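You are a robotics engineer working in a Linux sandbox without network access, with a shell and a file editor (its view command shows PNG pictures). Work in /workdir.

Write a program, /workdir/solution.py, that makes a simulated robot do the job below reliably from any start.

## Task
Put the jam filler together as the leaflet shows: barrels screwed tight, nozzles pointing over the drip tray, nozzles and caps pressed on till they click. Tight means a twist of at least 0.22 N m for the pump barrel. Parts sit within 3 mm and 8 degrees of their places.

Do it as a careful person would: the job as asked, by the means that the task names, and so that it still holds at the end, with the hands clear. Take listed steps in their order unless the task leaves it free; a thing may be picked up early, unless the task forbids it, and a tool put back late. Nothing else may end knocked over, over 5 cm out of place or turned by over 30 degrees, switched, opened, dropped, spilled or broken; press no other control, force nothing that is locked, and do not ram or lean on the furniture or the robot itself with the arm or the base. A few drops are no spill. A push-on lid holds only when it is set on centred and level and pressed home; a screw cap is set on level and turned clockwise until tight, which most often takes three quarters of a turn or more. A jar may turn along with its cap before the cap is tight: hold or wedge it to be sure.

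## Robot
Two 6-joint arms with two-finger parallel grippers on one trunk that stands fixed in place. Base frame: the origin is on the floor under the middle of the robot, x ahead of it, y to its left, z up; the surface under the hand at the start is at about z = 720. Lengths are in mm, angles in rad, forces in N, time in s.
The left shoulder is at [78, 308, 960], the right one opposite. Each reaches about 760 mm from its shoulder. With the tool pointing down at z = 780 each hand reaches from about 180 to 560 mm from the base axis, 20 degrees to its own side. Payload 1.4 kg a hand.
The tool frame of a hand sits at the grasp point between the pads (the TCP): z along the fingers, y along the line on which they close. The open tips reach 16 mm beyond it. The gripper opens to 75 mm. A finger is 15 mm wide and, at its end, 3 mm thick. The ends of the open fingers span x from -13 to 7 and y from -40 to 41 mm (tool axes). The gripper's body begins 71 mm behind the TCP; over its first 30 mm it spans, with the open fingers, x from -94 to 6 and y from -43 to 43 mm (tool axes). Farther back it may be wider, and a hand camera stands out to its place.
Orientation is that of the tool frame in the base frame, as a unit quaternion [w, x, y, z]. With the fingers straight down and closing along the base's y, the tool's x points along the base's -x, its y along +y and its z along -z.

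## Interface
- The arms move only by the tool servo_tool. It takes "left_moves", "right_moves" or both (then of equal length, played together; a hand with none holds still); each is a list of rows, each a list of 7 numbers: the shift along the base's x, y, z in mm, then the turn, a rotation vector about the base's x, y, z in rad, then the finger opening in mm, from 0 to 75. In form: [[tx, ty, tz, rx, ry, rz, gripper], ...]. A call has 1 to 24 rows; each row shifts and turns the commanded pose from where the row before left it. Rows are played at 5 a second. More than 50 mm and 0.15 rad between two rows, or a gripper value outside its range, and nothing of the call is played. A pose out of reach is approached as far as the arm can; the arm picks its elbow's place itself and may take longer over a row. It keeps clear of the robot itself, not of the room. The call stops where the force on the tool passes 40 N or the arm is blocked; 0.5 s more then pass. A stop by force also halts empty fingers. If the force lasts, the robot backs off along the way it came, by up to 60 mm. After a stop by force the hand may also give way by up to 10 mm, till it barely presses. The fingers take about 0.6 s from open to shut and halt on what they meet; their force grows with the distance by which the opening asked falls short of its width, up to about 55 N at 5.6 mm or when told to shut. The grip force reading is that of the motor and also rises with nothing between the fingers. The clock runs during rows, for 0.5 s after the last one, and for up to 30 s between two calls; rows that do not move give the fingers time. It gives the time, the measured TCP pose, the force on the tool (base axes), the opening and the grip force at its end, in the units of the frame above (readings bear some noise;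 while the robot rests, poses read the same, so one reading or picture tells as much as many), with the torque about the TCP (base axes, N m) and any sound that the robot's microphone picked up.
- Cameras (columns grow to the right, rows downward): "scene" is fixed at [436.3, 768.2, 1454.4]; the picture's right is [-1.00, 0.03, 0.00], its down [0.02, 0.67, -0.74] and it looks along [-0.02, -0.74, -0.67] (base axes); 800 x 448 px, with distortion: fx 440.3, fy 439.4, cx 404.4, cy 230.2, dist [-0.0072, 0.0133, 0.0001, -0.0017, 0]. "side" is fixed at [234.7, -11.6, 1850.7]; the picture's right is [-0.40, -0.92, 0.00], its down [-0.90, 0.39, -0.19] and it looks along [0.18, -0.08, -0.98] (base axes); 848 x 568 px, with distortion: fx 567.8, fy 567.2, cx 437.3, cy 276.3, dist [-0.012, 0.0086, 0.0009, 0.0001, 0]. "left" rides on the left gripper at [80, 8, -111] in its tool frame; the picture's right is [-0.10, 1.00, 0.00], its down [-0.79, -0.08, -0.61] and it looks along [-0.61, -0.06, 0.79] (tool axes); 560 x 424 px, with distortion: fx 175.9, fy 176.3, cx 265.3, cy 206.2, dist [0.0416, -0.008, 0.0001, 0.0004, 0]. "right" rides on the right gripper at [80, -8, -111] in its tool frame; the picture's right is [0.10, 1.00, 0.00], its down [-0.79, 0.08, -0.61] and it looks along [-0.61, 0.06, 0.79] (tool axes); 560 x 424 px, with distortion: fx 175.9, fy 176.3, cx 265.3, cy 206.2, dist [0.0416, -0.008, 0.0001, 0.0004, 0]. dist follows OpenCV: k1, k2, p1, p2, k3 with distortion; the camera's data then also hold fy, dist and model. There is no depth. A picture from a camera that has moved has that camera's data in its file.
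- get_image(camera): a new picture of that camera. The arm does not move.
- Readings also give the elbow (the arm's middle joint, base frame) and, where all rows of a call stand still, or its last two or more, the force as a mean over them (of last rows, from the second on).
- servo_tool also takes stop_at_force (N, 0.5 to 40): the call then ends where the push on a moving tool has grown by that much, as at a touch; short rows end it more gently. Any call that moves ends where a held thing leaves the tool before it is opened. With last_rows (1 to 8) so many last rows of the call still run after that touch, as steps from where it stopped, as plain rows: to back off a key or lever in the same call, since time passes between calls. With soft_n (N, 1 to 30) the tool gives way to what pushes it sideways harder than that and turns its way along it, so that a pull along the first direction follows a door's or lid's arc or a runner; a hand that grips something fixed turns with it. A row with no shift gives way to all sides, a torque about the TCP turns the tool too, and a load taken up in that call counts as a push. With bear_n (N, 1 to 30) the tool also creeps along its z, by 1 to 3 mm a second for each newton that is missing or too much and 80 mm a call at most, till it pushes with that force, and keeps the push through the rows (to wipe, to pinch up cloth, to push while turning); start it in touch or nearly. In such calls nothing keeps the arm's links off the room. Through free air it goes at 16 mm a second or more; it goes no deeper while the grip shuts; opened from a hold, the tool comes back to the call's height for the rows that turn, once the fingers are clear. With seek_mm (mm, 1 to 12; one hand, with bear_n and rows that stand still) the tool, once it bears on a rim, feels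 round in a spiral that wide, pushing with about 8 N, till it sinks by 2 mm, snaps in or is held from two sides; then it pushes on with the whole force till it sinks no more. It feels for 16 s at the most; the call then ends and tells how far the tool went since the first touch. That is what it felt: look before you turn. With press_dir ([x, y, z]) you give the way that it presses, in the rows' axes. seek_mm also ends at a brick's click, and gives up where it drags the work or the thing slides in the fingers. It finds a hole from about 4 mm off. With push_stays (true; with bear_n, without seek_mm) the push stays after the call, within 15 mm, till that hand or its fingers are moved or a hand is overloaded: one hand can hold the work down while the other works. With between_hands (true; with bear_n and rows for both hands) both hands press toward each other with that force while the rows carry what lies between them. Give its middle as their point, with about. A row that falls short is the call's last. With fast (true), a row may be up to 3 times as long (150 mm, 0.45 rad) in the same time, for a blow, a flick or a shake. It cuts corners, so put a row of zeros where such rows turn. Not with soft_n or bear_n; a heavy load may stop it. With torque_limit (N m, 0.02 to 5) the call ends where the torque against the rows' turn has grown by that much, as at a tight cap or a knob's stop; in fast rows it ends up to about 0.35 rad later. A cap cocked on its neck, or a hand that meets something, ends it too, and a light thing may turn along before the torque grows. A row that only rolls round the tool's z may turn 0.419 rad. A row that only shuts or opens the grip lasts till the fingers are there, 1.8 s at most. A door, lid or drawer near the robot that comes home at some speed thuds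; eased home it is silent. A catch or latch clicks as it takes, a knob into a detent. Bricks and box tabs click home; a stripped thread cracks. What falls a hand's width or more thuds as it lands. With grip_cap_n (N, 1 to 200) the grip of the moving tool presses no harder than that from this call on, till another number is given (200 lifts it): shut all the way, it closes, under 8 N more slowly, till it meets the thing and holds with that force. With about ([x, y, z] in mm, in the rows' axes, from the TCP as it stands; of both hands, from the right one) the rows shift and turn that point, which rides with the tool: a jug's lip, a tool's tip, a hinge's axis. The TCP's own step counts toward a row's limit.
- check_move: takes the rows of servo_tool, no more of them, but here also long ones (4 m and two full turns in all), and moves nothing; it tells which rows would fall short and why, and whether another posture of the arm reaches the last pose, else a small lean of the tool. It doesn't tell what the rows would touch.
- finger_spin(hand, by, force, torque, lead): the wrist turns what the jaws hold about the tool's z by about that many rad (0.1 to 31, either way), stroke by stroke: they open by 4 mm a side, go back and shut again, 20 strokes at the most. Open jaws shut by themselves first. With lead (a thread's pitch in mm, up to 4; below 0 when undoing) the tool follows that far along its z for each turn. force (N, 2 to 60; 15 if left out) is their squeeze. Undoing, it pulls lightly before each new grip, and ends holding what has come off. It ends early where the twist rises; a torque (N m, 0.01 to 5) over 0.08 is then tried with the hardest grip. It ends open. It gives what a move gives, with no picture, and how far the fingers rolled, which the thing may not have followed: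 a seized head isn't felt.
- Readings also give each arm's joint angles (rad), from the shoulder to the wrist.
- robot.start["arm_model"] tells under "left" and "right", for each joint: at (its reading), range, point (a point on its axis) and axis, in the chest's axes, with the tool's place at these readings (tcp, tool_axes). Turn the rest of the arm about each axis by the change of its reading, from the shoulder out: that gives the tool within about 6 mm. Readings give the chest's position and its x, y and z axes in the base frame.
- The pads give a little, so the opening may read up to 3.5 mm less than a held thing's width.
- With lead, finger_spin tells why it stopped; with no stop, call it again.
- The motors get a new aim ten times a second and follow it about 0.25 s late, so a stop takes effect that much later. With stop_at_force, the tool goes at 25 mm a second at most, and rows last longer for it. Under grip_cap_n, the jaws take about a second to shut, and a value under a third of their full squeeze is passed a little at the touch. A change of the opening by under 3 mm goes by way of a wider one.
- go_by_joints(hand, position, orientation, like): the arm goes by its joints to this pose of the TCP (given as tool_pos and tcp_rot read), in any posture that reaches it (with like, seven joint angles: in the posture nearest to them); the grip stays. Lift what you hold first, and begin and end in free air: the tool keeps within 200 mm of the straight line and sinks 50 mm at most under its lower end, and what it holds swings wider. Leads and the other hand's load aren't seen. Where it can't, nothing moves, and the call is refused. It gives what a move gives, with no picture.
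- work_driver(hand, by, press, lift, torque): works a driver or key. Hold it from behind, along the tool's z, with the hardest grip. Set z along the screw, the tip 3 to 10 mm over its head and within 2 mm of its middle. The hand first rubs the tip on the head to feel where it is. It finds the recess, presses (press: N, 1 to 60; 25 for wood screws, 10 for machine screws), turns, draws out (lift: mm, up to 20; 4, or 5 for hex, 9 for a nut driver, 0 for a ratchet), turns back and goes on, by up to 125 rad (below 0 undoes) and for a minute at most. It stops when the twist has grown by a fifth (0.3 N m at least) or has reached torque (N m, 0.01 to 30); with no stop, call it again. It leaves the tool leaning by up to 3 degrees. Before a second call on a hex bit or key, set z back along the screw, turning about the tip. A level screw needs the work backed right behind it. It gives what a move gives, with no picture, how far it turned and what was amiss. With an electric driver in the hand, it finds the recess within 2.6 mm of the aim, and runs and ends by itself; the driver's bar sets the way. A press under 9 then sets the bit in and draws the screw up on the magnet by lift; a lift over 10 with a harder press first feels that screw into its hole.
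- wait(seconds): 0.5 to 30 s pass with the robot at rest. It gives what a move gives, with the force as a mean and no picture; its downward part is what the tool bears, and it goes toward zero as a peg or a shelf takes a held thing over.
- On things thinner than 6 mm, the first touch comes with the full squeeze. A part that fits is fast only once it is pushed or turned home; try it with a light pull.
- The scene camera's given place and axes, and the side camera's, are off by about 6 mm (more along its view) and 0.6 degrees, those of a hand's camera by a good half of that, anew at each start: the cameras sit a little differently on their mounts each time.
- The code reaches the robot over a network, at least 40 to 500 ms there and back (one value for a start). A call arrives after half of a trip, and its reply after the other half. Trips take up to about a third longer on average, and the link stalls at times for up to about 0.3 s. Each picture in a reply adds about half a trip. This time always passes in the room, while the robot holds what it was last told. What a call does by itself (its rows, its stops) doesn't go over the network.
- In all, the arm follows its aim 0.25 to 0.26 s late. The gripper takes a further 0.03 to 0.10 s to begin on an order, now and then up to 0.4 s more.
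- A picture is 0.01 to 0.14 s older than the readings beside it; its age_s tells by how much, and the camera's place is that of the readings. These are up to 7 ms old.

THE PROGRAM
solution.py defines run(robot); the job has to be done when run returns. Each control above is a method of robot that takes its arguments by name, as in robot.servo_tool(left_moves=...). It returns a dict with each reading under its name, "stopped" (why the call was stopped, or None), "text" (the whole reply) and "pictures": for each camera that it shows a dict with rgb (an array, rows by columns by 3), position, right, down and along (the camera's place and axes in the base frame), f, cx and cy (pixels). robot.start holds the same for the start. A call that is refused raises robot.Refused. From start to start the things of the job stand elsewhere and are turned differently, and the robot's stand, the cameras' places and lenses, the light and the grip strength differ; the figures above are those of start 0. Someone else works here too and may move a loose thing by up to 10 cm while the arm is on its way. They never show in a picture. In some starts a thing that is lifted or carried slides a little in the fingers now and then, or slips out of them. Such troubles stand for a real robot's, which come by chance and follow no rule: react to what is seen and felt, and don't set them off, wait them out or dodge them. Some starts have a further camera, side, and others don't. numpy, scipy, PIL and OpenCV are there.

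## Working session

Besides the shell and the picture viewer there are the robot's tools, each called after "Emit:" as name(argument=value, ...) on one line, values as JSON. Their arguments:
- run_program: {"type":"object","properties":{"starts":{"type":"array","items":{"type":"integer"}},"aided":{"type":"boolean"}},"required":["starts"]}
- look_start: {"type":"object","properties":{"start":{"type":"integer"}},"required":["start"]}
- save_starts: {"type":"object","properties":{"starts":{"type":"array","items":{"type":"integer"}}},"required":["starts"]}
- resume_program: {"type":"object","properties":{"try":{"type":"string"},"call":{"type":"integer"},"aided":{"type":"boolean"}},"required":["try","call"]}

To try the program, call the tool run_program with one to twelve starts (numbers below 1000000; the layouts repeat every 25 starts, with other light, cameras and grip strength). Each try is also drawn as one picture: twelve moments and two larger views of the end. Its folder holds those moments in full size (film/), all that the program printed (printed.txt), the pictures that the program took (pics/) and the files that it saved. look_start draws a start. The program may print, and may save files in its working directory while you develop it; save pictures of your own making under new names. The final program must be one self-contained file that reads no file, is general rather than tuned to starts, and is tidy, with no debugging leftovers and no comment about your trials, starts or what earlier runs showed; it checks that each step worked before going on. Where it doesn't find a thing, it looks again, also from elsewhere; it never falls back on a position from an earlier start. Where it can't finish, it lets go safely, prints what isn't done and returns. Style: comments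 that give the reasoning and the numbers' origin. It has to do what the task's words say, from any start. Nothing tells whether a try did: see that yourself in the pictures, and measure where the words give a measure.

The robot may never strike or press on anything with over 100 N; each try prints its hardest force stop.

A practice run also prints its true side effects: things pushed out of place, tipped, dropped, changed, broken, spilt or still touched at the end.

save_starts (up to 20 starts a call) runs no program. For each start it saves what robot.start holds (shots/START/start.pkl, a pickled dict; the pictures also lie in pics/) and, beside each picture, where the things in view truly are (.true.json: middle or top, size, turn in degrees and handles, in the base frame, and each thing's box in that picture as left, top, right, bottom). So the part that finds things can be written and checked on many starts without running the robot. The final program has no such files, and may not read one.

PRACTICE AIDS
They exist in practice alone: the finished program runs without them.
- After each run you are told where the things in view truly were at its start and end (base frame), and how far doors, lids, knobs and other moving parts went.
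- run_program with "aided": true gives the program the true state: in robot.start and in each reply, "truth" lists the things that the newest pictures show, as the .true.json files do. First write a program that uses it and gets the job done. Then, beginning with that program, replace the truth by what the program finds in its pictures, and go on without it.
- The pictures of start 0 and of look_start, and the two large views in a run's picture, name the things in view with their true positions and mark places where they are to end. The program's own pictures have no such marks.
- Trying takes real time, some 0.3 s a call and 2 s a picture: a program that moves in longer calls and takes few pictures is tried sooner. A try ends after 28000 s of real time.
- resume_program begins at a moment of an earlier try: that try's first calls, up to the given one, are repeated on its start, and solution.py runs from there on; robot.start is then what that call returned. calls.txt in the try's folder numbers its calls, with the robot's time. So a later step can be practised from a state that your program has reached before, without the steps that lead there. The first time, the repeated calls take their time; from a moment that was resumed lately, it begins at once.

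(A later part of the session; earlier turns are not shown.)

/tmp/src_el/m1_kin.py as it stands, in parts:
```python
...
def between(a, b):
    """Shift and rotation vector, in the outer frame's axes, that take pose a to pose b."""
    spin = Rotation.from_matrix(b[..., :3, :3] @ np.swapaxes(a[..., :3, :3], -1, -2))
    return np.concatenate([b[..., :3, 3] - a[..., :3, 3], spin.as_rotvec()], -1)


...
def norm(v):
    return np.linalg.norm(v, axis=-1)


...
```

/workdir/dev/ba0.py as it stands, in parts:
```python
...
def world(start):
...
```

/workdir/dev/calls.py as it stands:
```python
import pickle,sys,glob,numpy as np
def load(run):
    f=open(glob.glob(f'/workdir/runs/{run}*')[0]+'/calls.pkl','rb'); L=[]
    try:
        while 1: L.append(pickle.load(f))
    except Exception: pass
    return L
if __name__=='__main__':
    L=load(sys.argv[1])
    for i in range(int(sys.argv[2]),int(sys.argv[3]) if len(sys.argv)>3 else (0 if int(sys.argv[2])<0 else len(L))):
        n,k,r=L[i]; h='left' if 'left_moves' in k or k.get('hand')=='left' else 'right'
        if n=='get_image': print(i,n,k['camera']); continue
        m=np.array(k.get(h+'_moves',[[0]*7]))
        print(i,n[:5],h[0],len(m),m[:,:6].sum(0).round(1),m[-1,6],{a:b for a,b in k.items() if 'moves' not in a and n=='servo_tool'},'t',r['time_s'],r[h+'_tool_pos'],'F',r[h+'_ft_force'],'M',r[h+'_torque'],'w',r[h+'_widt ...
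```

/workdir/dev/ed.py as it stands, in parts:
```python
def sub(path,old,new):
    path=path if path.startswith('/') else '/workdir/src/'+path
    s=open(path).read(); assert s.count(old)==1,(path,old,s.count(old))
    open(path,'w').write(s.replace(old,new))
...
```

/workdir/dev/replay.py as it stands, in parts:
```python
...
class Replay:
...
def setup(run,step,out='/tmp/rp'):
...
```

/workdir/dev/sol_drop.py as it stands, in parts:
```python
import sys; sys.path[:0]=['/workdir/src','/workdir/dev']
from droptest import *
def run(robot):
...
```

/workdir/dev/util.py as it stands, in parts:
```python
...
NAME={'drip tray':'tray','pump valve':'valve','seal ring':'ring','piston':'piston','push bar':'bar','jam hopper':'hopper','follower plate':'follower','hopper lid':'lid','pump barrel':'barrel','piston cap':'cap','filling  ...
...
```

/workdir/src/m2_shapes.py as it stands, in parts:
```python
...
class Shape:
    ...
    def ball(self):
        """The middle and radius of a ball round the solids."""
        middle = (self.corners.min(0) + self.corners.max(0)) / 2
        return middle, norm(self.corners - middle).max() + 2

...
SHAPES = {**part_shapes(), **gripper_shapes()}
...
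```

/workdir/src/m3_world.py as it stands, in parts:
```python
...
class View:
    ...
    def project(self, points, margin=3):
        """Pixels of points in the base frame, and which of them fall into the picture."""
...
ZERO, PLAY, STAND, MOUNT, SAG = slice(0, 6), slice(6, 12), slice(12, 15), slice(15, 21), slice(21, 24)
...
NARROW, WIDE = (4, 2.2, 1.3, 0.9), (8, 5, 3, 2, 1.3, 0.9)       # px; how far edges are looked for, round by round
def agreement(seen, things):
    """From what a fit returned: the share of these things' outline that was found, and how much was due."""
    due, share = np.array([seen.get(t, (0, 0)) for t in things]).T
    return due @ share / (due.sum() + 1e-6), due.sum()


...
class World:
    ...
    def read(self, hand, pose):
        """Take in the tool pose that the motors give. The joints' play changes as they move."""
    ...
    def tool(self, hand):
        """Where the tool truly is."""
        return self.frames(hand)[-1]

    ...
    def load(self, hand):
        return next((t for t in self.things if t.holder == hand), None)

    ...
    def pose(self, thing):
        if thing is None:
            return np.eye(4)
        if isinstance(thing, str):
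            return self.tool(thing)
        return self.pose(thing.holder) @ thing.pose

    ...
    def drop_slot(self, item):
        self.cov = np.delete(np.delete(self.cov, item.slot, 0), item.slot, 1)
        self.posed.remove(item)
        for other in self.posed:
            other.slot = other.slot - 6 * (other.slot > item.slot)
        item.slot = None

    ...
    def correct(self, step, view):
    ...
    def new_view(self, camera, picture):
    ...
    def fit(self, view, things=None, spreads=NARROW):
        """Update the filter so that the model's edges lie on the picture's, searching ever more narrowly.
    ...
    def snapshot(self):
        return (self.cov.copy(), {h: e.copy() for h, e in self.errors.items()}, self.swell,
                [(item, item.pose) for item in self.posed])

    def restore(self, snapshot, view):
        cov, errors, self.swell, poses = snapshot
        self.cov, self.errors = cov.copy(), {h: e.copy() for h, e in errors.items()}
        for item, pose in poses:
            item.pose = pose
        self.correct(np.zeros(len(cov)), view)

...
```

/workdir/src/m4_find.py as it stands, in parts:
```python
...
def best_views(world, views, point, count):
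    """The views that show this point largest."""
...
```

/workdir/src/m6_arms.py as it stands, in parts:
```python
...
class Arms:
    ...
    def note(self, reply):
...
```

```bash
cd /workdir; sed -n '1,400p' src/m2_shapes.py | cut -c1-175
```

```text
from m1_kin import *  #DEV
import sys  #DEV
from functools import cached_property
from scipy.spatial import ConvexHull


# --------------------------------------------------------------------------
# What the things look like. All sizes are measured from pictures of them.
# --------------------------------------------------------------------------

# For each paint, the change of colour on entering it from something grey. The three colours' rows are nearly
# at right angles to the colour itself, so shading on the part hardly shifts its edge. Steel mirrors the room,
# so any change counts there.
RED, GREEN, BLUE, DARK, LIGHT, STEEL = range(6)
PAINTS = np.array([[0.33, -0.45, -0.47], [-0.53, 0.46, -0.50], [-0.66, -0.30, 0.42],
                   [-1 / 3] * 3, [1 / 3] * 3, [0, 0, 0]], np.float32)


def circle(r, z, n=8):
    a = np.arange(n) * 2 * np.pi / n
    return np.column_stack([r * np.cos(a), r * np.sin(a), np.full(n, z)])


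class Shape:
    """Edges to look for, spots of known colour, and solids that hide things and are in the way."""

    def __init__(self, paint=STEEL):
        self.paint = paint
        self.edges = np.zeros((0, 20))
        self.tubes, self.hulls = [], []
        self.spots = np.zeros((0, 3))
        self.corners = np.zeros((0, 3))
        self.labels = []  #DEV

    def edge(self, paint, points, along, step, faces=(0, 0), radius=0.0, slope=0.0, side=0,
             trust=1.0, crease=0.0, sink=0.0):
        """Points of an edge between two faces or, with side, of the outline of a rod of that radius.

        An edge counts by trust where it is an outline. Where both its faces show it counts by crease,
        and seems sunk into the material by its rounding.
        """
        n = len(points)
        vectors = [np.broadcast_to(v, (n, 3)) for v in (points, along, *faces)]
        numbers = [np.broadcast_to(v, n) for v in (radius, slope, side, step, paint, trust, crease, sink)]
        f = sys._getframe(1); names = []  #DEV
        while f.f_code.co_name in ("line", "rim", "flanks", "tube", "box"): names.append(f.f_code.co_name); f = f.f_back  #DEV
        self.labels += [f"{f.f_lineno}:{names[0] if names else ''} z{np.mean(np.asarray(points)[:, 2]):.0f} " + (f"r{np.ptp(np.asarray(points)[:, 0]) / 2:.0f}" if names[:1] ==
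        self.edges = np.vstack([self.edges, np.column_stack(vectors + numbers)])

    def line(self, paint, a, b, faces, **more):
        a, b = np.array(a, float), np.array(b, float)
        n = max(2, int(norm(b - a) / 5))
        t = np.arange(1, n + 1)[:, None] / (n + 1)
        self.edge(paint, a + t * (b - a), (b - a) / norm(b - a), norm(b - a) / n, faces, **more)

    def rim(self, paint, r, z, up=1, out=1, at=(0, 0), radius=0.0, **more):
        """A level circle between a face that looks up (or down) and a wall that looks out (or in)."""
        n = int(12 + r)
        a = (np.arange(n) + 0.5) * 2 * np.pi / n
        radial = np.column_stack([np.cos(a), np.sin(a), 0 * a])
        self.edge(paint, (r - out * radius) * radial + (*at, z - up * radius), np.cross(UP, radial),
                  2 * np.pi * r / n, (up * UP, out * radial), radius, **more)

    def flanks(self, paint, a, b, r0, r1=None, **more):
        a, b, r1 = np.array(a, float), np.array(b, float), r0 if r1 is None else r1
        length = norm(b - a)
        n = max(1, int(length / 4))
        t = np.arange(1, n + 1) / (n + 1)
        for side in (-1, 1):
            self.edge(paint, a + t[:, None] * (b - a), (b - a) / length, length / n,
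                      radius=r0 + t * (r1 - r0), slope=(r1 - r0) / length, side=side, **more)

    def tube(self, paint, r, z0, z1, bore=0.0, at=(0, 0), show="top side foot", radius=0.0, **more):
        self.tubes.append((*at, bore, r, z0, z1))
        self.corners = np.vstack([self.corners] + [
            (at[0] + r * np.cos(a), at[1] + r * np.sin(a), z)
            for a in np.arange(12) * np.pi / 6 for z in (z0, z1)])
        if "top" in show:
            self.rim(paint, r, z1, at=at, radius=radius, **more)
        if "foot" in show:
            self.rim(paint, r, z0, up=-1, at=at, radius=min(radius, 1.0), **more)
        if "side" in show:
            self.flanks(paint, (*at, z0), (*at, z1), r, **more)

    def hull(self, points):
        self.hulls.append(np.unique(ConvexHull(points).equations.round(6), axis=0))
        self.corners = np.vstack([self.corners, points])

    def box(self, paint, xs, ys, zs, show="", radius=0.0, **more):
        self.hull([(x, y, z) for x in xs for y in ys for z in zs])
        x0, x1, y0, y1 = xs[0] + radius, xs[1] - radius, ys[0] + radius, ys[1] - radius
        sides = (((x0, y0), (x1, y0), (0, -1, 0)), ((x0, y1), (x1, y1), (0, 1, 0)),
                 ((x0, y0), (x0, y1), (-1, 0, 0)), ((x1, y0), (x1, y1), (1, 0, 0)))
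        for name, z, face in (("top", zs[1] - radius, UP), ("foot", zs[0] + radius, -UP)):
            for a, b, normal in sides if name in show else ():
                self.line(paint, (*a, z), (*b, z), (face, np.array(normal)), radius=radius, **more)

    @cached_property
    def ball(self):
        """The middle and radius of a ball round the solids."""
        middle = (self.corners.min(0) + self.corners.max(0)) / 2
        return middle, norm(self.corners - middle).max() + 2

    @cached_property
    def core(self):
        """The middle of what is painted, or else of the whole."""
        return self.spots.mean(0) if len(self.spots) else self.ball[0]

    def outline(self, eye):
        """For an eye in the shape's frame: the edge points, their tangents and outward normals,
        paints and weights, and which of them are outline rather than crease."""
        e = self.edges
        centre, along, face1, face2 = e[:, 0:3], e[:, 3:6], e[:, 6:9], e[:, 9:12]
        radius, slope, side, _, paint, trust, crease, sink = e[:, 12:].T
        sight = eye - centre
        height = (sight * along).sum(1)
        toward = sight - height[:, None] * along
        distance = norm(toward) + 1e-9
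        toward /= distance[:, None]
        across = np.cross(along, toward)
        shown = np.where(side != 0, 1, ((sight * face1).sum(1) > 0) * 1 + ((sight * face2).sum(1) > 0))
        side = np.where(side != 0, side, np.sign((across * (face1 + face2)).sum(1)))
        cos = np.clip((radius + slope * height) / distance, -1, 1)
        out = cos[:, None] * toward + (side * np.sqrt(1 - cos * cos))[:, None] * across
        both = (shown == 2)[:, None]
        points = centre + np.where(both, (radius - sink)[:, None] * (face1 + face2), radius[:, None] * out)
        return (points, along + slope[:, None] * out, np.where(both, face2 - face1, out),
                paint.astype(int), np.choose(shown, (0, trust, crease)), shown == 1)

    def hides(self, eye, points, skin=1.0):
        """Which points lie behind or inside the solids, these being thinner by skin."""
        ray = points - eye
        ray[np.abs(ray) < 1e-9] = 1e-9
        hit = np.zeros(len(points), bool)
        flat = (ray[:, :2] ** 2).sum(1)
        for x, y, bore, r, z0, z1 in self.tubes:
            a, b = (z0 + skin - eye[2]) / ray[:, 2], (z1 - skin - eye[2]) / ray[:, 2]
            enter, leave = np.maximum(np.minimum(a, b), 0), np.minimum(np.maximum(a, b), 1)
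            off = eye[:2] - (x, y)
            half = ray[:, :2] @ off
            near, first, last = (flat * t * t + 2 * half * t + off @ off
                                 for t in (np.clip(-half / flat, enter, leave), enter, leave))
            in_wall = (bore == 0) | (np.maximum(first, last) > (bore + skin) ** 2)
            hit |= (enter < leave) & (near < (r - skin) ** 2) & in_wall
        for planes in self.hulls:
            rate = ray @ planes[:, :3].T
            t = -(planes[:, :3] @ eye + planes[:, 3] + skin) / np.where(rate == 0, 1e-9, rate)
            hit |= np.where(rate < 0, t, 0).max(1).clip(0) < np.where(rate >= 0, t, 1).min(1).clip(None, 1)
        return hit

    def distance(self, points):
        """How far the points lie outside the solids (below zero: inside)."""
        gap = np.full(len(points), np.inf)
        for x, y, bore, r, z0, z1 in self.tubes:
            rho = np.hypot(points[:, 0] - x, points[:, 1] - y)
            a = np.maximum(rho - r, bore - rho) if bore else rho - r
            b = np.maximum(points[:, 2] - z1, z0 - points[:, 2])
            gap = np.minimum(gap, np.where((a > 0) & (b > 0), np.hypot(a, b), np.maximum(a, b)))
        for planes in self.hulls:
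            gap = np.minimum(gap, (points @ planes[:, :3].T + planes[:, 3]).max(1))
        return gap


# The filler's base has its origin on the table midway between the two necks, x away from the robot.
NECKS = ((0.0, 60.0), (0.0, -60.0))
NOZZLE_SOCKETS = ((-40.0, 22.0), (-40.0, -22.0))
HOPPER_SOCKET = (72.0, 0.0)
# The rack has its origin under the hopper.
NOZZLE_HOLDERS = ((-75.0, 55.0), (-75.0, -55.0))


def part_shapes():
    shapes = {}

    s = shapes["base"] = Shape(LIGHT)
    s.box(LIGHT, (-123.3, 108.5), (-99.5, 99.5), (0, 11.5), "top", radius=1, trust=0.3)
    s.box(LIGHT, (-57, 100), (-87.7, 87.7), (14, 44), "top", radius=2, crease=0.3, sink=1.2)
    for places, r, bore, top in ((NECKS, 16.5, 12.3, 66), (NOZZLE_SOCKETS, 10.6, 6.1, 58.3),
                                 ((HOPPER_SOCKET,), 22.3, 17, 64)):
        for at in places:
            s.tube(STEEL, r, 44, top, bore, at, "top side", trust=0.25)
            s.rim(LIGHT, bore, top, out=-1, at=at, crease=0.7, sink=0.65)
    for y in (-60, 60):
        s.box(LIGHT, (-106, -71), (y - 3, y + 3), (14, 16.8), "top", trust=0.6)
    for x in (-118.5, -59):
        s.box(LIGHT, (x - 2.8, x + 2.8), (-29.5, 29.5), (14, 17), "top", trust=0.6)

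    # What stands round the base and is only to be kept clear of: the walls, the leaflet, a tray of tarts.
    s = shapes["room"] = Shape()
    s.box(STEEL, (-600, 600), (-700, -620), (0, 900))
    s.box(STEEL, (470, 600), (-700, 900), (0, 900))
    s.hull([(x, y, z) for y in (-225, 250) for x, z in ((205, 0), (340, 265), (400, 265), (400, 0))])
    s.box(STEEL, (-250, 200), (590, 800), (0, 35))

    s = shapes["rack"] = Shape(RED)         # it is told by the nozzles that stand in it
    s.spots = np.array([(x + a, y + b, 34.0) for x, y in NOZZLE_HOLDERS for a in (-4, 4) for b in (-4, 4)])
    s.box(DARK, (-99.3, 40.3), (-85.8, 85.8), (-0.8, 6), "top foot", trust=0.4)
    s.tube(DARK, 21.6, 6, 30, show="")
    for at in NOZZLE_HOLDERS:
        s.tube(DARK, 10, 6, 22, at=at, show="")

    s = shapes["tray"] = Shape(DARK)
    s.box(DARK, (-52, 52), (-22.8, 22.8), (0, 3), "foot")
    for sign in (-1, 1):
        s.box(DARK, sorted((52.5 * sign, 55 * sign)), (-25, 25), (2, 18))
        s.box(DARK, (-55, 55), sorted((22.5 * sign, 25 * sign)), (2, 18))
        s.line(DARK, (55 * sign, -22, 18), (55 * sign, 22, 18), (UP, (sign, 0, 0)))
        s.line(DARK, (-52, 25 * sign, 18), (52, 25 * sign, 18), (UP, (0, sign, 0)))
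    s.spots = np.array([(x, y, 10.0) for x in (-45, -15, 15, 45) for y in (-16, 16)])

    s = shapes["nozzle"] = Shape(RED)
    s.tube(STEEL, 5, 0, 13, show="")
    s.tube(RED, 10.2, 13, 34)
    s.box(STEEL, (-63.5, -10), (-3.5, 3.5), (20.5, 27.5))
    s.flanks(STEEL, (-12, 0, 24), (-57, 0, 24), 3.7)
    s.spots = circle(5, 24, 5)

    s = shapes["valve"] = Shape(GREEN)
    s.tube(GREEN, 11.3, 0.3, 10, radius=0.7)
    s.tube(GREEN, 6.6, 10, 20, show="top side", radius=0.7)
    s.spots = circle(6, 7, 5)

    s = shapes["ring"] = Shape(RED)
    s.tube(RED, 22.8, 0, 8, 17.3, radius=1)
    s.rim(RED, 17.2, 8, out=-1, radius=1)
    s.rim(RED, 17.2, 0, up=-1, out=-1, radius=1)
    s.spots = circle(20, 4, 10)

    s = shapes["barrel"] = Shape()
    s.tube(STEEL, 23.2, 0, 17, 17, show="side foot", trust=0.4)
    s.rim(DARK, 22.6, 17.9, trust=0, crease=0.6)
    s.tube(STEEL, 20.8, 17, 70, 17, show="side")
    s.rim(STEEL, 20.8, 70, trust=0.4)
    s.rim(LIGHT, 17.4, 70, out=-1, crease=1, sink=0.65)
    s.rim(LIGHT, 17.4, 0, up=-1, out=-1, crease=1, sink=0.65)

    s = shapes["piston"] = Shape(BLUE)
    s.tube(BLUE, 16.2, 0, 15.7, radius=0.7)
    s.tube(STEEL, 7, 15.5, 74.6, show="top side")
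    s.tube(STEEL, 4, 74.6, 98, show="side")
    s.spots = circle(12, 7)

    s = shapes["bar"] = Shape(RED)
    s.box(STEEL, (-75, 75), (-11, 11), (0, 8), "top", crease=0.5)
    s.box(STEEL, (-75, 75), (-10.8, 10.8), (0, 8), "foot", trust=0.4)
    s.box(RED, (-29.6, 29.6), (-10.2, 10.2), (8, 24), "top foot", radius=1)
    for x in (-60, 60):
        s.rim(LIGHT, 4.8, 8.2, out=-1, at=(x, 0), crease=1)
    s.spots = np.array([(x, y, 16.0) for x in (-24, -8, 8, 24) for y in (-5, 5)])

    s = shapes["cap"] = Shape(DARK)
    s.tube(DARK, 11.3, 0, 21.5, radius=3)
    s.spots = circle(5, 11, 5)

    s = shapes["hopper"] = Shape()
    s.tube(STEEL, 16.2, 0, 18.5, show="side foot")
    s.tube(STEEL, 24, 23, 33, show="")
    s.tube(STEEL, 35, 31, 42, show="")
    s.flanks(STEEL, (0, 0, 18.5), (0, 0, 41.5), 16.2, 45)
    s.tube(STEEL, 45, 41.5, 118, 42.5, crease=0.3)

    s = shapes["follower"] = Shape(GREEN)
    s.tube(GREEN, 40.3, 0, 4.3, show="top foot")
    s.tube(GREEN, 4.9, 4, 43, show="side", trust=0.3)
    s.tube(GREEN, 8.4, 43, 59.6, radius=1.5)
    s.spots = circle(33, 2, 12)

    s = shapes["lid"] = Shape(BLUE)
    s.tube(BLUE, 38.2, 0, 7, show="foot")
    s.tube(BLUE, 47.7, 7, 11.5, show="top foot")
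    s.tube(BLUE, 9.3, 11.5, 32, show="top side", trust=0.3)
    s.spots = circle(40, 9, 12)
    return shapes


# A finger, by levels along the tool's z: (z, how far it reaches back in x, its thickness).
# Its front is flat at x = 7 and its pad lies at half the opening.
FINGER = ((16, -6, 2.5), (14, -6.7, 2.5), (-2, -20.1, 4.3), (-20, -33.5, 9), (-34, -55, 15.3), (-58, -90, 25))


def gripper_shapes():
    shapes = {}
    for sign in (-1, 1):
        s = shapes["finger", sign] = Shape(DARK)
        for levels in (FINGER[:4], FINGER[3:]):
            s.hull([(x, sign * y, z) for z, back, thick in levels
                    for x in (8.5, back - 2) for y in (-1.3, thick + 2)])
        outer = [(7, sign * y, z) for y, z in ((2.0, 14), (4.8, -4), (8.3, -18), (15.3, -34), (21.8, -50))]
        inner = [(back, 0, z) for z, back, _ in FINGER[1:4]]
        for a, b in zip(outer, outer[1:]):
            s.line(DARK, a, b, ((1, 0, 0), (0, sign, 0.3)))
        for a, b in zip(inner, inner[1:]):
            s.line(DARK, a, b, ((0, -sign, 0), (-0.7, 0, 0.7)))
    s = shapes["palm"] = Shape(DARK)
    s.box(DARK, (-94, 9), (-48, 48), (-90, -58))
    s.tube(DARK, 32, -190, -85, at=(-44, 0), show="")
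    s.flanks(DARK, (-44, 0, -88), (-44, 0, -108), 28.17)
    for sign in (-1, 1):
        s.line(DARK, (-20, sign * 36.8, -85), (-55, sign * 36.8, -85), (-UP, (0, sign, 0)))

    # The links, in the frames of their joints, only as things in the way.
    s = shapes["upper arm"] = Shape()
    s.box(STEEL, (-45, 45), (-55, 55), (-45, UPPER + 45))
    s = shapes["forearm"] = Shape()
    s.box(STEEL, (-40, FORE[0] + 35), (-45, 45), (10, 100))
    s = shapes["wrist"] = Shape()
    s.box(STEEL, (-40, 100), (-40, 40), (-WRIST - 35, 35))
    s = shapes["trunk"] = Shape()           # the slab, its post and the arms' feet, with 10 mm to spare
    s.box(STEEL, (-88, 173), (-445, 445), (785, 866))
    s.tube(STEEL, 70, 0, 1300, show="")
    for hand in HANDS:
        s.tube(STEEL, 60, 860, 1000, at=shoulder(hand)[:2], show="")
    return shapes


SHAPES = {**part_shapes(), **gripper_shapes()}
KINDS = list(SHAPES)
FIXTURES = ("base", "rack")
ROUND = ("valve", "ring", "barrel", "piston", "cap", "hopper", "follower", "lid")
```

```bash
cd /workdir/dev; cat t38.py; cat replay.py; cat t42.py; grep -n "^def \|^NAME" util.py
```

```text
from replay import *
np.set_printoptions(precision=3)
take=World.take_in; ims=[]
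def hook(w,v,anew=False):
    if R.i>=want:
        h=v.hand; b=w.snapshot(); T0=w.tool(h); slot=w.arm_slot[h][PLAY]; res=[]
        st=[t for t in w.things if t.holder not in HANDS]
        for d3 in (0,-.03,-.06,-.09,-.12,-.16,-.2,-.25):
            for d4 in (-.08,-.04,0,.04):
                w.restore(b,v); w.cov[slot,slot]+=.02**2; w.errors[h][PLAY][2]+=d3; w.errors[h][PLAY][3]+=d4; w.correct(np.zeros(len(w.cov)),v)
                s=w.fit(v,spreads=WIDE); res.append((agreement(s,st)[0],d3,d4,w.errors[h][PLAY].copy(),between(T0,w.tool(h))))
        for r in sorted(res,key=lambda r:-r[0])[:3]: print(r)
        print('q',w.joints[h])
        raise End()
    return take(w,v,anew)
World.take_in=hook
for a in sys.argv[1:]:
    run,step,want=a.split(':'); step=int(step); want=int(want); job,R=setup(run,step)
    try: job.carry_out(STEPS[step])
    except (End,Trouble) as e: print(e)
"""replay a recorded run through the current code, leniently"""
from rig import *
import glob,calls
class End(Exception): pass
def sig(n,k):
    if n!='servo_tool': return n,k.get('camera')
    h='left' if 'left_moves' in k else 'right'
    return n,h,round(k[h+'_moves'][-1][6])==0,tuple(sorted(a for a in k if a in('bear_n','seek_mm','torque_limit','grip_cap_n')))
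class Replay:
    Refused=End
    def __init__(s,run,n):
        s.dir=glob.glob(f'/workdir/runs/{run}*')[0]; s.L=calls.load(run); s.i=n
        pics=sorted((p for p in glob.glob(s.dir+'/pics/*.png') if not p.split('/')[-1].startswith('000')),key=lambda p:int(p.split('/')[-1].split('_')[0]))
        s.pic=dict(zip([i for i,l in enumerate(s.L) if l[0]=='get_image'],pics)); s.start=s.L[0][2]; s.last=s.L[n][2]; s.tap=None
    def __getattr__(s,name):
        def call(**k):
            want=sig(name,k); plain=lambda g:g[0]=='go_by_joints' or g[0]=='servo_tool' and not g[3]
            j=s.i+1
            while j<len(s.L) and sig(*s.L[j][:2])!=want and (plain(sig(*s.L[j][:2])) or s.L[j][1].get('camera')=='scene') and not plain(want): j+=1
            if j>=len(s.L): raise End('end')
            if sig(*s.L[j][:2])!=want:
                if plain(want): s.tap.n=s.i-1; return dict(s.last,stopped=None)
                raise End(f'diverged at {s.i}: {want}')
            if name=='get_image' and j>s.i+1: s.job.arms.note(next(s.L[m][2] for m in range(j-1,0,-1) if s.L[m][0]!='get_image'))
            s.i=j; s.tap.n=j-1; r=s.L[j][2]
            if name=='get_image':
                c=k['camera']; return dict(r,pictures={c:dict(r['pictures'][c],rgb=cv2.imread(s.pic[j])[:,:,::-1])})
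            s.last=r; return r
        return call
def setup(run,step,out='/tmp/rp'):
    d=glob.glob(f'/workdir/runs/{run}*')[0]; os.makedirs(out,exist_ok=True); os.chdir(out)
    job,n,_=pickle.load(open(f'{d}/cp_{step}.pkl','rb')); R=Replay(run,n); R.job=job; job.arms.robot=R.tap=Tap(R,n); R.tap.truth=R.last.get('truth')
    for t in job.world.things: t.shape=SHAPES[t.kind]
    job.tried={s:[] for s in STEPS}; job.arms.__dict__.setdefault('drift',dict.fromkeys(HANDS,0.))
    if 'parking' not in job.world.__dict__: job.world.parking={h:parking(job.world,h,np.array([436,768,1454.])) for h in HANDS}
    job.fitted={STEPS[i]:p for i,p in enumerate(job.fitted.values())}
    return job,R
from rig import *
import glob
for f in sys.argv[1:] or sorted(glob.glob('/tmp/fl_*.pkl')):
    w,views,truth,missing=pickle.load(open(f,'rb'))
    for t in w.things: t.shape=SHAPES[t.kind]
    for kind in missing:
        if not hasattr(w,'lost'): w.lost={kind:shift({'150':(615,-116,0),'135':(508,-60,0),'164':(427,102,0)}[f[8:11]])}
        t0=time.process_time(); S=suspects(w,views,kind); print(f,kind,'%.0fs'%(time.process_time()-t0),[(t['centre'],t['tilt'],t['yaw']) for t in truth if NAME.get(t['name'])==kind])
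        for c in S[:4]:
            s,p=any_way_up(w,views,kind,c); print('  ',c,'%.2f'%s,apply(p,SHAPES[kind].ball[0]),'lean %.0f'%np.degrees(lean_of(p)),'dir %.0f'%np.degrees(np.arctan2(p[1,2],p[0,2])),'gap %.1f'%support_gap(w,kind,p),'%.0fs'%(time.process_time()-t0))
            if min(norm(apply(p,SHAPES[kind].ball[0])-t['centre']) for t in truth if NAME.get(t['name'])==kind)<15:
                th=w.put(Thing(kind,None),None,p,FALLEN); base=[t for t in w.things if t.kind=='base'][0]; st=[x for x in STEPS if x.kind==kind][1]; lo,rise=Job.passage(st)
                for h in HANDS: print('     close',[(h,T[:3,3]) for h,T in close_ups(w,c)]); break
                P=plan_for(w,th,w.pose(base)@shift(*st.at,lo),rise,[]); print('     plan',P.hand,P.cost,P.grip and np.degrees(P.grip.tilt),P.stop is not None and (P.stop[:3,3],lean_of(P.stop)),'%.0fs'%(time.process_time()-t0)); w.forget(th)
5:NAME={'drip tray':'tray','pump valve':'valve','seal ring':'ring','piston':'piston','push bar':'bar','jam hopper':'hopper','follower plate':'follower','hopper lid':'lid','pump barrel':'barrel','piston cap':'cap','filling nozzle':'nozzle'}
6:def true_poses(truth):
13:def reading_pose(r,h):
15:def overlay(w,view,scale=2,box=None,gain=None):
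23:def save(fn,ims,cols=2):
49:def ortho(v,z,x0,x1,y0,y1,res):
56:def crop(w,v,point,thing=None,half=40,k=3):
```

```bash
cd /workdir/dev; export OMP_NUM_THREADS=1 OPENBLAS_NUM_THREADS=1; python - <<'E'
from ed import *
sub('replay.py','from rig import *','from droptest import *') if False else None
s=open('replay.py').read().replace('from rig import *','from droptest import *').replace("    return job,R","    job.world.__dict__.setdefault('lost',{})\n    return job,R"); open('replay.py','w').write(s)
E
cat > t43.py <<'E'
from replay import *
np.set_printoptions(precision=3)
for run in sys.argv[1:]:
    job,R=setup(run,'1'); w=job.world; A=job.arms
    I=[i for i in sorted(R.pic) if i>R.i][:4]
    for i in I:
        A.note(R.L[i-1][2]); v=w.new_view('right',dict(R.L[i][2]['pictures']['right'],rgb=cv2.imread(R.pic[i])[:,:,::-1]))
        h='right'; b=w.snapshot(); T0=w.tool(h); slot=w.arm_slot[h][PLAY]; res=[]
        st=[t for t in w.things if t.holder not in HANDS]
        for d3 in (.06,0,-.06,-.12):
            w.restore(b,v); w.cov[slot,slot]+=.02**2; w.errors[h][PLAY][2]+=d3; w.correct(np.zeros(len(w.cov)),v)
            s=w.fit(v,spreads=WIDE); res.append((round(agreement(s,st)[0],2),d3,w.errors[h][PLAY].copy(),between(T0,w.tool(h))[:3]))
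        print(run,i,'q3 %.3f'%w.joints[h][2],*max(res,key=lambda r:r[0])); w.restore(b,v)
        if v.slot is not None: w.drop_slot(v)
E
python t43.py 026_start175 026_start176 026_start177; sed -n '/def take_in/,/^def \|^class /p' ../src/m3_world.py | head -90
```

```text
026_start175 26 q3 0.501 0.83 0 [-0.002  0.002 -0.002 -0.001  0.001  0.002] [ 0.831 -1.174 -0.747]
026_start175 28 q3 0.501 0.84 0 [-0.002  0.002 -0.001 -0.002  0.001  0.002] [ 0.804 -1.168 -0.768]
026_start175 30 q3 0.500 0.84 0 [-0.003  0.002 -0.001 -0.001  0.001  0.002] [ 0.858 -1.501 -0.835]
026_start175 32 q3 0.498 0.84 0 [ 0.     0.002 -0.001 -0.002  0.002  0.002] [ 0.711 -0.134 -0.806]
026_start176 27 q3 0.544 0.86 -0.12 [ 0.     0.003 -0.135  0.003  0.008 -0.001] [21.283  3.247 38.535]
026_start176 29 q3 0.543 0.86 0 [ 0.    -0.009 -0.015 -0.011  0.007  0.   ] [ 6.009 -0.065  9.78 ]
026_start176 31 q3 0.543 0.86 0 [ 0.    -0.009 -0.015 -0.011  0.007  0.   ] [ 5.901 -0.095  9.866]
026_start176 33 q3 0.501 0.86 -0.06 [-0.001  0.004 -0.054  0.001  0.005  0.001] [ 7.509 -0.587 12.441]
026_start177 26 q3 0.527 0.85 0 [-0.002  0.003 -0.002 -0.003  0.001  0.001] [ 1.288 -1.267 -0.817]
026_start177 28 q3 0.527 0.86 0 [-0.002  0.003 -0.001 -0.003  0.002  0.001] [ 1.141 -1.226 -0.952]
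026_start177 30 q3 0.525 0.87 0 [-0.002  0.002 -0.    -0.004  0.002  0.001] [ 1.116 -1.235 -1.08 ]
026_start177 32 q3 0.517 0.87 0 [-0.002  0.003 -0.002 -0.003  0.001  0.   ] [ 1.323 -1.021 -1.122]
    def take_in(self, view, anew=False):
        """Fit a picture. If what stands in the room doesn't match, try in turn what would explain that: more
        play in the joints or a fixture that has slid; an elbow that stands up to 0.06 rad higher than it reads,
        as it can at full stretch; and, with anew, a camera that looks several degrees off.
        Returns what fit does, or None (and learns nothing) where all that fails."""
        before, best = self.snapshot(), (0.5, None, self.snapshot())
        standing = [t for t in self.things if t.holder not in HANDS]
        astray = []
        for level in range(2 if not view.hand else 5 if anew else 4):
            self.restore(before, view)
            if level and view.hand:
                slot = self.arm_slot[view.hand][PLAY]
                self.cov[slot, slot] += (0.02 if level == 4 else 0.012) ** 2
                self.errors[view.hand][PLAY][2] -= (0, 0, 0.03, 0.06, 0)[level]
                self.correct(np.zeros(len(self.cov)), view)
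            for fixture in astray if level == 1 else ():
                self.doubt(fixture, [4, 4, 0, 0, 0, 0.02])
            if level == 4:
                self.aim(view)
            seen = self.fit(view, spreads=WIDE if level else NARROW)
            # No single thing is to decide, since it may have been moved; an empty picture passes.
            due, share = np.array([(min(seen[t][0], 40), seen[t][1]) for t in standing] + [(8, 0.6)]).T
            score = due @ share / due.sum()
            astray = [t for t in standing if t.kind in FIXTURES and doubtful(seen, self.family(t), 0.45, 40)]
            self.level = level  #DEV
            if score > 0.5 and not astray:
                return seen
            if score - 0.05 * level > best[0]:
                best = score - 0.05 * level, seen, self.snapshot()
        self.restore(best[2], view)
        self.level = 9  #DEV
        return best[1]
```

```bash
cd /workdir/dev; export OMP_NUM_THREADS=1 OPENBLAS_NUM_THREADS=1; python - <<'E'
import calls,numpy as np
L=calls.load('026_start176')
for i in range(25,35):
    n,k,r=L[i]; print(i,n,len(k.get('right_moves',[])),r.get('time_s'),r.get('right_tool_pos'),r.get('right_joint angles'),r.get('right_elbow'),{c:(p['position'],p.get('age_s')) for c,p in r.get('pictures',{}).items()})
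print(L[27][2].keys(), L[27][2]['text'][:600])
E
sed -n '/def new_view/,/def keep_view/p;/def read(/,/def [a-z_]*(/p' ../src/m3_world.py | head -60
```

```text
25 get_image 0 None None None None {'right': (array([ 349.6, -330.4, 1036.8]), 0.125)}
26 servo_tool 11 67.0 [570.2, -189.2, 938.3] [0.199, 0.976, 0.0, 0.55, 1.265, 1.527, 0.005] [293.8, -253.2, 1107.8] {}
27 get_image 0 None None None None {'right': (array([ 461.8, -223.6, 1014.6]), 0.141)}
28 wait 0 68.8 [570.8, -188.9, 939.1] [0.199, 0.976, 0.0, 0.546, 1.264, 1.527, 0.005] [293.8, -253.2, 1107.8] {}
29 get_image 0 None None None None {'right': (array([ 462.7, -223.2, 1013.5]), 0.128)}
30 servo_tool 5 70.7 [570.7, -188.9, 939.0] [0.199, 0.976, 0.0, 0.548, 1.264, 1.527, 0.005] [293.8, -253.2, 1107.8] {}
31 get_image 0 None None None None {'right': (array([ 462.7, -223.2, 1013.4]), 0.138)}
32 go_by_joints 0 71.7 [574.4, -188.1, 942.5] [0.199, 0.998, 0.0, 0.494, 1.283, 1.527, 0.005] [295.2, -250.1, 1101.5] {}
33 get_image 0 None None None None {'right': (array([ 464.5, -222.4, 1014.1]), 0.111)}
34 servo_tool 17 76.2 [247.5, -334.1, 986.9] [-0.145, -0.248, 0.0, 2.002, 1.279, 1.555, -0.218] [15.8, -291.3, 1219.5] {}
dict_keys(['stopped', 'text', 'taken', 'truth', 'pictures']) taken
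    def read(self, hand, pose):
        """Take in the tool pose that the motors give. The joints' play changes as they move."""
        q = inverse(hand, pose)[0]
        keep = np.exp(-np.abs(q - self.joints.get(hand, q)) / 0.25 - 0.02)
        slot = self.arm_slot[hand][PLAY]
        self.errors[hand][PLAY] *= keep
        self.cov[slot] *= keep[:, None]
        self.cov[:, slot] *= keep
        self.cov[slot, slot] += (1 - keep ** 2) * PLAY_SPREAD ** 2
        self.joints[hand] = q

    def frames(self, hand):
    def new_view(self, camera, picture):
        view = View(picture, camera if camera in HANDS else None)
        if view.hand:
            self.read(camera, view.pose @ inv(self.mount[camera]))
            self.correct(np.zeros(len(self.cov)), view)
        view.robot = [part for hand in HANDS for part in self.robot_parts(hand)]
        self.cov[self.swell_slot, self.swell_slot] += 0.04 ** 2     # it changes with what lies behind the edge
        if not view.hand:
            if camera not in self.fixed:
                self.fixed[camera] = Thing("camera", view.pose)
                self.give_slot(self.fixed[camera], [6.0] * 3 + [0.011] * 3)     # the task's 6 mm and 0.6 degrees
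            view.pose = self.fixed[camera].pose
            self.keep_view(view, self.fixed[camera])
        return view

    def hidden(self, eye, points, screens, but=None):
        """Which points the screens hide from the eye; but names, for each point, a thing that is not to count."""
        rays = (points - eye) / norm(points - eye)[:, None]
        hit = np.zeros(len(points), bool)
        for thing in screens:
            pose = self.pose(thing)
            middle, size = apply(pose, thing.shape.ball[0]), thing.shape.ball[1]
            far = norm(middle - eye)
            near = ~hit & ((size >= far) | (rays @ (middle - eye) > np.sqrt(max(far ** 2 - size ** 2, 0))))
            if but is not None:
                near &= but != thing
            if near.any():
                back = inv(pose)
                hit[near] = thing.shape.hides(apply(back, eye), apply(back, points[near]))
        return hit

    def edges(self, view, things, alone=False):
        """The edge points of these things that the view should show, with the rest of the room there or not."""
        columns = []
        for i, thing in enumerate(things):
            pose = self.pose(thing)
            points, along, out, paint, weight, outer = thing.shape.outline(apply(inv(pose), view.pose[:3, 3]))
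            points = points + self.swell[KINDS.index(thing.kind)] * outer[:, None] * out
            columns.append((np.full(len(points), i), apply(pose, points), along @ pose[:3, :3].T,
                            out @ pose[:3, :3].T, paint, weight, thing.shape.edges[:, 15], outer,
                            np.arange(len(points)),  #DEV
                            ))
        e = Edges(*(np.concatenate(c) for c in zip(*columns)))
        e = e.only((e.weight > 0) & view.project(e.point, 6)[1])
        # The gripper's solids are drawn generously and would hide its own edges.
        but = np.array([t if t in view.robot else None for t in things])[e.owner]
        screens = things if alone else dict.fromkeys(things + self.things + view.robot)
        return e.only(~self.hidden(view.pose[:3, 3], e.point, screens, but)).seen_by(view)
```

```bash
cd /workdir/dev; python - <<'E'
import glob,cv2,numpy as np
from replay import Replay
R=Replay('026_start176',25)
ims=[cv2.imread(R.pic[i]) for i in (27,29,31,33)]
cv2.imwrite('/tmp/a.png',np.vstack([np.hstack(ims[:2]),np.hstack(ims[2:])]))
E
```

```text
(no output)
```

View /tmp/a.png

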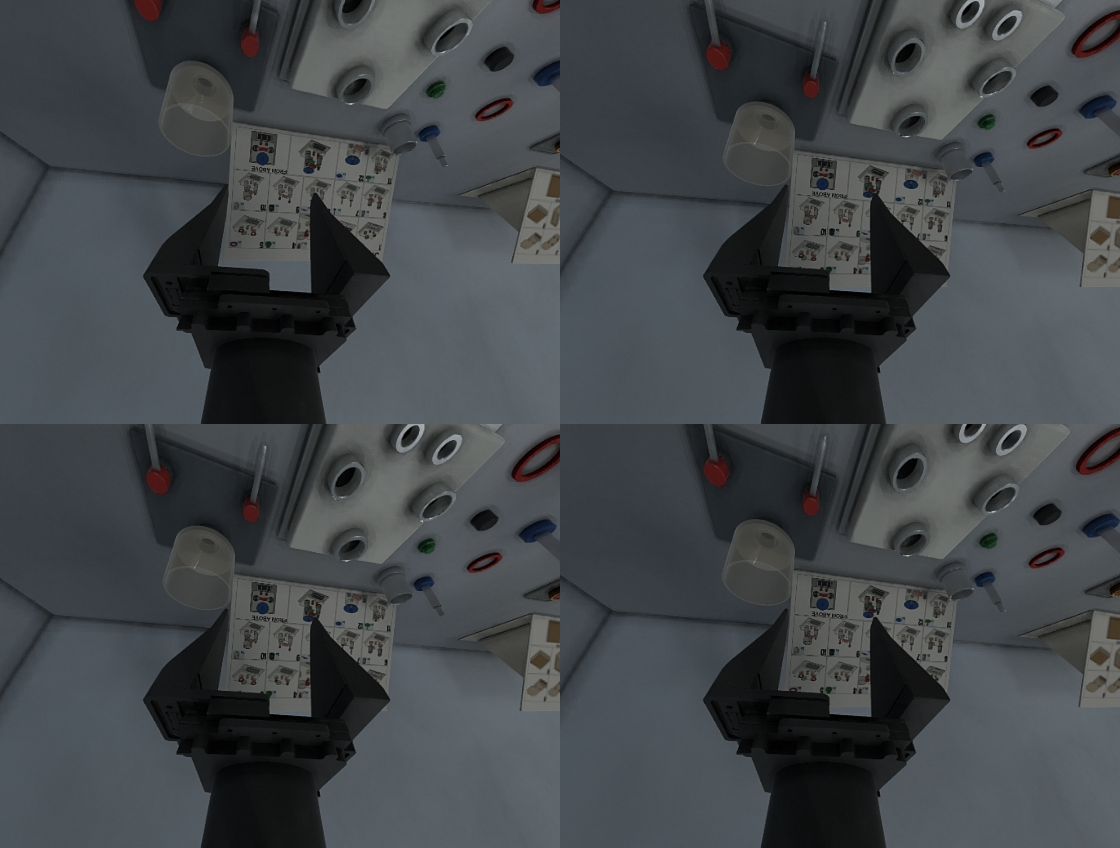

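```bash
cd /workdir/dev; export OMP_NUM_THREADS=1 OPENBLAS_NUM_THREADS=1; ls ../runs/026*/hunt_*_1.pkl | wc -l; sed -n 56,70p util.py; cat > t44.py <<'E'
"""crops of the close views of hunt states: t44.py file..."""
from droptest import *
def load(f):
    w,views,truth,kind,core=pickle.load(open(f,'rb'))
    for t in w.things: t.shape=SHAPES[t.kind]
    for v in views: v.image=v.image.astype(np.float32)
    return w,views,truth,kind,core
if __name__=='__main__':
  rows=[]
  for f in sys.argv[1:]:
    w,views,truth,kind,core=load(f); row=[]
    T=[t for t in truth if NAME.get(t['name'])==kind]; t=min(T,key=lambda t:norm(np.array(t['centre'])-core)); print(f,t['centre'],t['tilt'],t['yaw'],core)
    for v in best_views(w,views,core,3):
        uv=v.project(core)[0]; half=int(max(SHAPES[kind].ball[1]*1.5*v.focal[0]/norm(v.pose[:3,3]-core),14)); im=cv2.getRectSubPix(v.image,(2*half,2*half),tuple(map(float,uv)))
        im=cv2.resize(im,(260,260),interpolation=cv2.INTER_CUBIC); im=(im-im.min())/(im.max()-im.min()); row.append((np.clip(im,0,1)**.8*255).astype(np.uint8)[:,:,::-1])
    rows.append(np.hstack(row))
  cv2.imwrite('/tmp/a.png',np.vstack(rows))
E
python t44.py ../runs/026*/hunt_*_cap_1.pkl; sed -n '/^class View/,/^class /p' ../src/m3_world.py | head -75
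```

```text
44
def crop(w,v,point,thing=None,half=40,k=3):
    uv,ok=v.project(np.array(point,float)); im=np.clip(v.rgb*(135/np.median(v.rgb)),0,255).astype(np.uint8)
    if not ok: return np.zeros((2*half*k,2*half*k,3),np.uint8)
    c=uv.astype(int); im=np.pad(im,((half,half),(half,half),(0,0)))[c[1]:c[1]+2*half,c[0]:c[0]+2*half]
    im=cv2.resize(im,None,fx=k,fy=k,interpolation=cv2.INTER_CUBIC)
    if thing is not None:
        e=w.edges(v,[thing])
        for p in e.uv: cv2.circle(im,tuple(((p-c+half+.5)*k*8-4).astype(int)),7,(255,255,0),-1,cv2.LINE_AA,3)
    return im
../runs/026_start175/hunt_122_cap_1.pkl [490.0, -127.0, 776.0] 0 114.0 [ 490.4 -128.3  775.3]
../runs/026_start176/hunt_211_cap_1.pkl [533.0, -13.0, 776.0] 90 41.0 [535.9  -9.9 777.2]
../runs/026_start176/hunt_66_cap_1.pkl [517.0, 2.0, 798.0] 6 74.0 [519.2  10.8 784. ]
../runs/026_start177/hunt_278_cap_1.pkl [540.0, 151.0, 731.0] 90 -71.0 [543.9 148.4 731.7]
class View:
    """A picture, its lens, and the best guess of where it was taken from."""

    def __init__(self, picture, hand=None):
        self.pose, self.hand = camera_pose(picture), hand
        self.focal = np.array([picture["f"], picture.get("fy", picture["f"])])
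        self.centre = np.array([picture["cx"], picture["cy"]])
        self.dist = picture.get("dist", (0.0,) * 5)
        self.slot = None            # set once the view has a pose of its own in the filter
        self.robot = []             # the robot's own parts, as they stood
        self.maps = {}
        rgb = np.asarray(picture["rgb"], np.float32)
        self.size = np.array(rgb.shape[1::-1])
        # Brightness and colour cast differ, so the table's colour is scaled to (1, 1, 1).
        table = np.stack(np.meshgrid(np.arange(340, 700, 12), np.arange(-450, 550, 12), [TABLE]), -1)
        uv, seen = self.project(table.reshape(-1, 3))
        colours = lookup(rgb, uv[seen]) if seen.sum() > 100 else rgb[::8, ::8].reshape(-1, 3)
        bright = colours.sum(1)
        low, high = np.percentile(bright, (35, 70))
        grey = np.median(colours[(bright >= low) & (bright <= high)], 0)
        self.image = cv2.GaussianBlur(rgb / np.maximum(grey, 5), (0, 0), 0.6)
        self.rgb = picture["rgb"]  #DEV

    def project(self, points, margin=3):
        """Pixels of points in the base frame, and which of them fall into the picture."""
        c = (points - self.pose[:3, 3]) @ self.pose[:3, :3]
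        depth = np.maximum(c[..., 2], 1e-3)
        x, y = c[..., 0] / depth, c[..., 1] / depth
        r2 = np.minimum(x * x + y * y, 5.0)         # the lens model folds back beyond the corners
        k1, k2, p1, p2, k3 = self.dist
        k = 1 + r2 * (k1 + r2 * (k2 + r2 * k3))
        u = self.focal[0] * (x * k + 2 * p1 * x * y + p2 * (r2 + 2 * x * x)) + self.centre[0]
        v = self.focal[1] * (y * k + p1 * (r2 + 2 * y * y) + 2 * p2 * x * y) + self.centre[1]
        seen = ((depth > 12) & (r2 < 5) & (u > margin) & (v > margin)
                & (u < self.size[0] - 1 - margin) & (v < self.size[1] - 1 - margin))
        return np.stack([np.where(seen, u, -9), np.where(seen, v, -9)], -1), seen

    def gradient(self, points):
        """How the pixels (2 rows) of points in view change as the points move."""
        uv = self.project(points, -9)[0]
        return np.stack([(self.project(points + 0.02 * axis, -9)[0] - uv) / 0.02 for axis in np.eye(3)], -1)

    def lead(self, paint):
        """By how much red, green or blue leads the other two. That is nothing on any grey, light or dark."""
        return np.maximum(self.image[..., paint] - np.delete(self.image, paint, 2).max(2), 0)

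    def colour(self, paint, uv, blur=0.0):
        """How much these pixels look like this paint, from 0 to 1."""
        if ("colour", paint, blur) not in self.maps:
            top = self.image.max(2)
            if paint == DARK:
                amount = (0.65 - top - np.ptp(self.image, axis=2)) * 5
            else:
                amount = (self.lead(paint) / (top + 0.15) - 0.12) * (3, 5, 6)[paint]
            amount = (np.clip(amount, 0, 1) * 255).astype(np.uint8)
            self.maps["colour", paint, blur] = cv2.GaussianBlur(amount, (0, 0), blur) if blur else amount
        return lookup(self.maps["colour", paint, blur], uv) / np.float32(255)

    def slopes(self, paint, uv):
        """The picture's blurred gradient at these pixels, in the direction of this paint."""
        key = "slopes", min(paint, DARK)
        if key not in self.maps:
            shade = 1.5 * self.lead(paint) if paint < DARK else self.image @ PAINTS[DARK]
            shade = cv2.GaussianBlur(shade, (0, 0), 0.8)
            self.maps[key] = np.dstack([cv2.Sobel(shade, -1, *d, scale=500) for d in ((1, 0), (0, 1))]).astype(np.int16)
        return lookup(self.maps[key], uv) / np.float32(-4000 if paint == LIGHT else 4000)

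    def nearest_edges(self, uv, normal, paint, spread):
        """Along each normal, the offset (px) and steepness of the likeliest edge of that paint."""
        reach = np.ceil(2.2 * spread.max()) + 1.5
        s = np.arange(-reach, reach + 0.1, 0.5)
        line = uv[:, None] + s[:, None] * normal[:, None]
        sideways = (normal[:, ::-1] * (0.7, -0.7))[:, None]
        profile = (lookup(self.image, line + sideways) + lookup(self.image, line - sideways)) / 2
        fall = profile[:, :-2] - profile[:, 2:]
```

View /tmp/a.png

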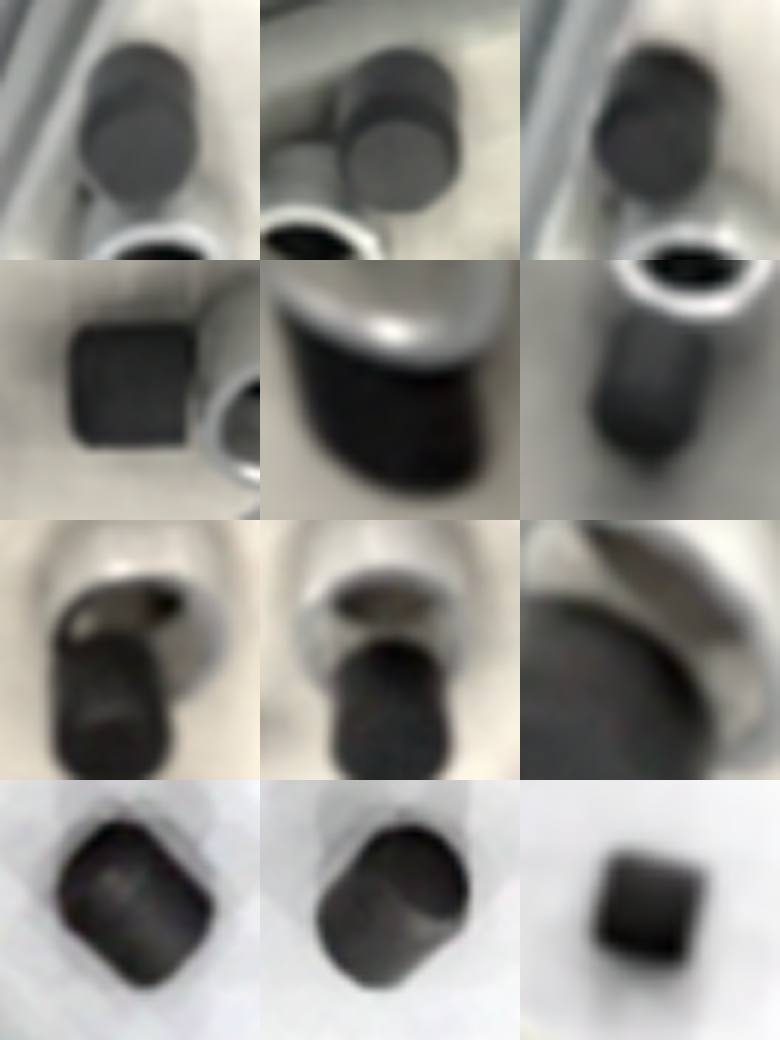

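```bash
cd /workdir/dev; export OMP_NUM_THREADS=1 OPENBLAS_NUM_THREADS=1; cat > t45.py <<'E'
from t44 import *
rows=[]
for f in sys.argv[1:]:
    w,views,truth,kind,core=load(f); row=[]
    for v in best_views(w,views,core,4):
        uv=v.project(core)[0]; half=int(max(SHAPES[kind].ball[1]*1.1*v.focal[0]/norm(v.pose[:3,3]-core),10)); im=cv2.getRectSubPix(v.image,(2*half,2*half),tuple(map(float,uv))).mean(2)
        im=cv2.resize(im,(220,220),interpolation=cv2.INTER_CUBIC); im=(im-im.min())/.25; row.append((np.clip(im,0,1)*255).astype(np.uint8)); print(half,v.pose[:3,3]-core)
    rows.append(np.hstack(row))
cv2.imwrite('/tmp/a.png',np.vstack(rows))
E
python t45.py ../runs/026_start177/hunt_278_cap_1.pkl ../runs/026_start176/hunt_211_cap_1.pkl; python - <<'E'
import pickle,glob
d=pickle.load(open(sorted(glob.glob('/workdir/shots/*/start.pkl'))[0],'rb'))
E
```

```text
16 [-104.2   41.3  174.9]
16 [-117.  -123.3  125.4]
10 [ 232.8 -664.   884.1]
10 [-197.2   -3.1  291. ]
15 [-112.9  -85.4  162.3]
12 [-69.  166.  197.4]
11 [ 344.6 -328.2  806.1]
10 [-194.5 -147.9  263.1]
```

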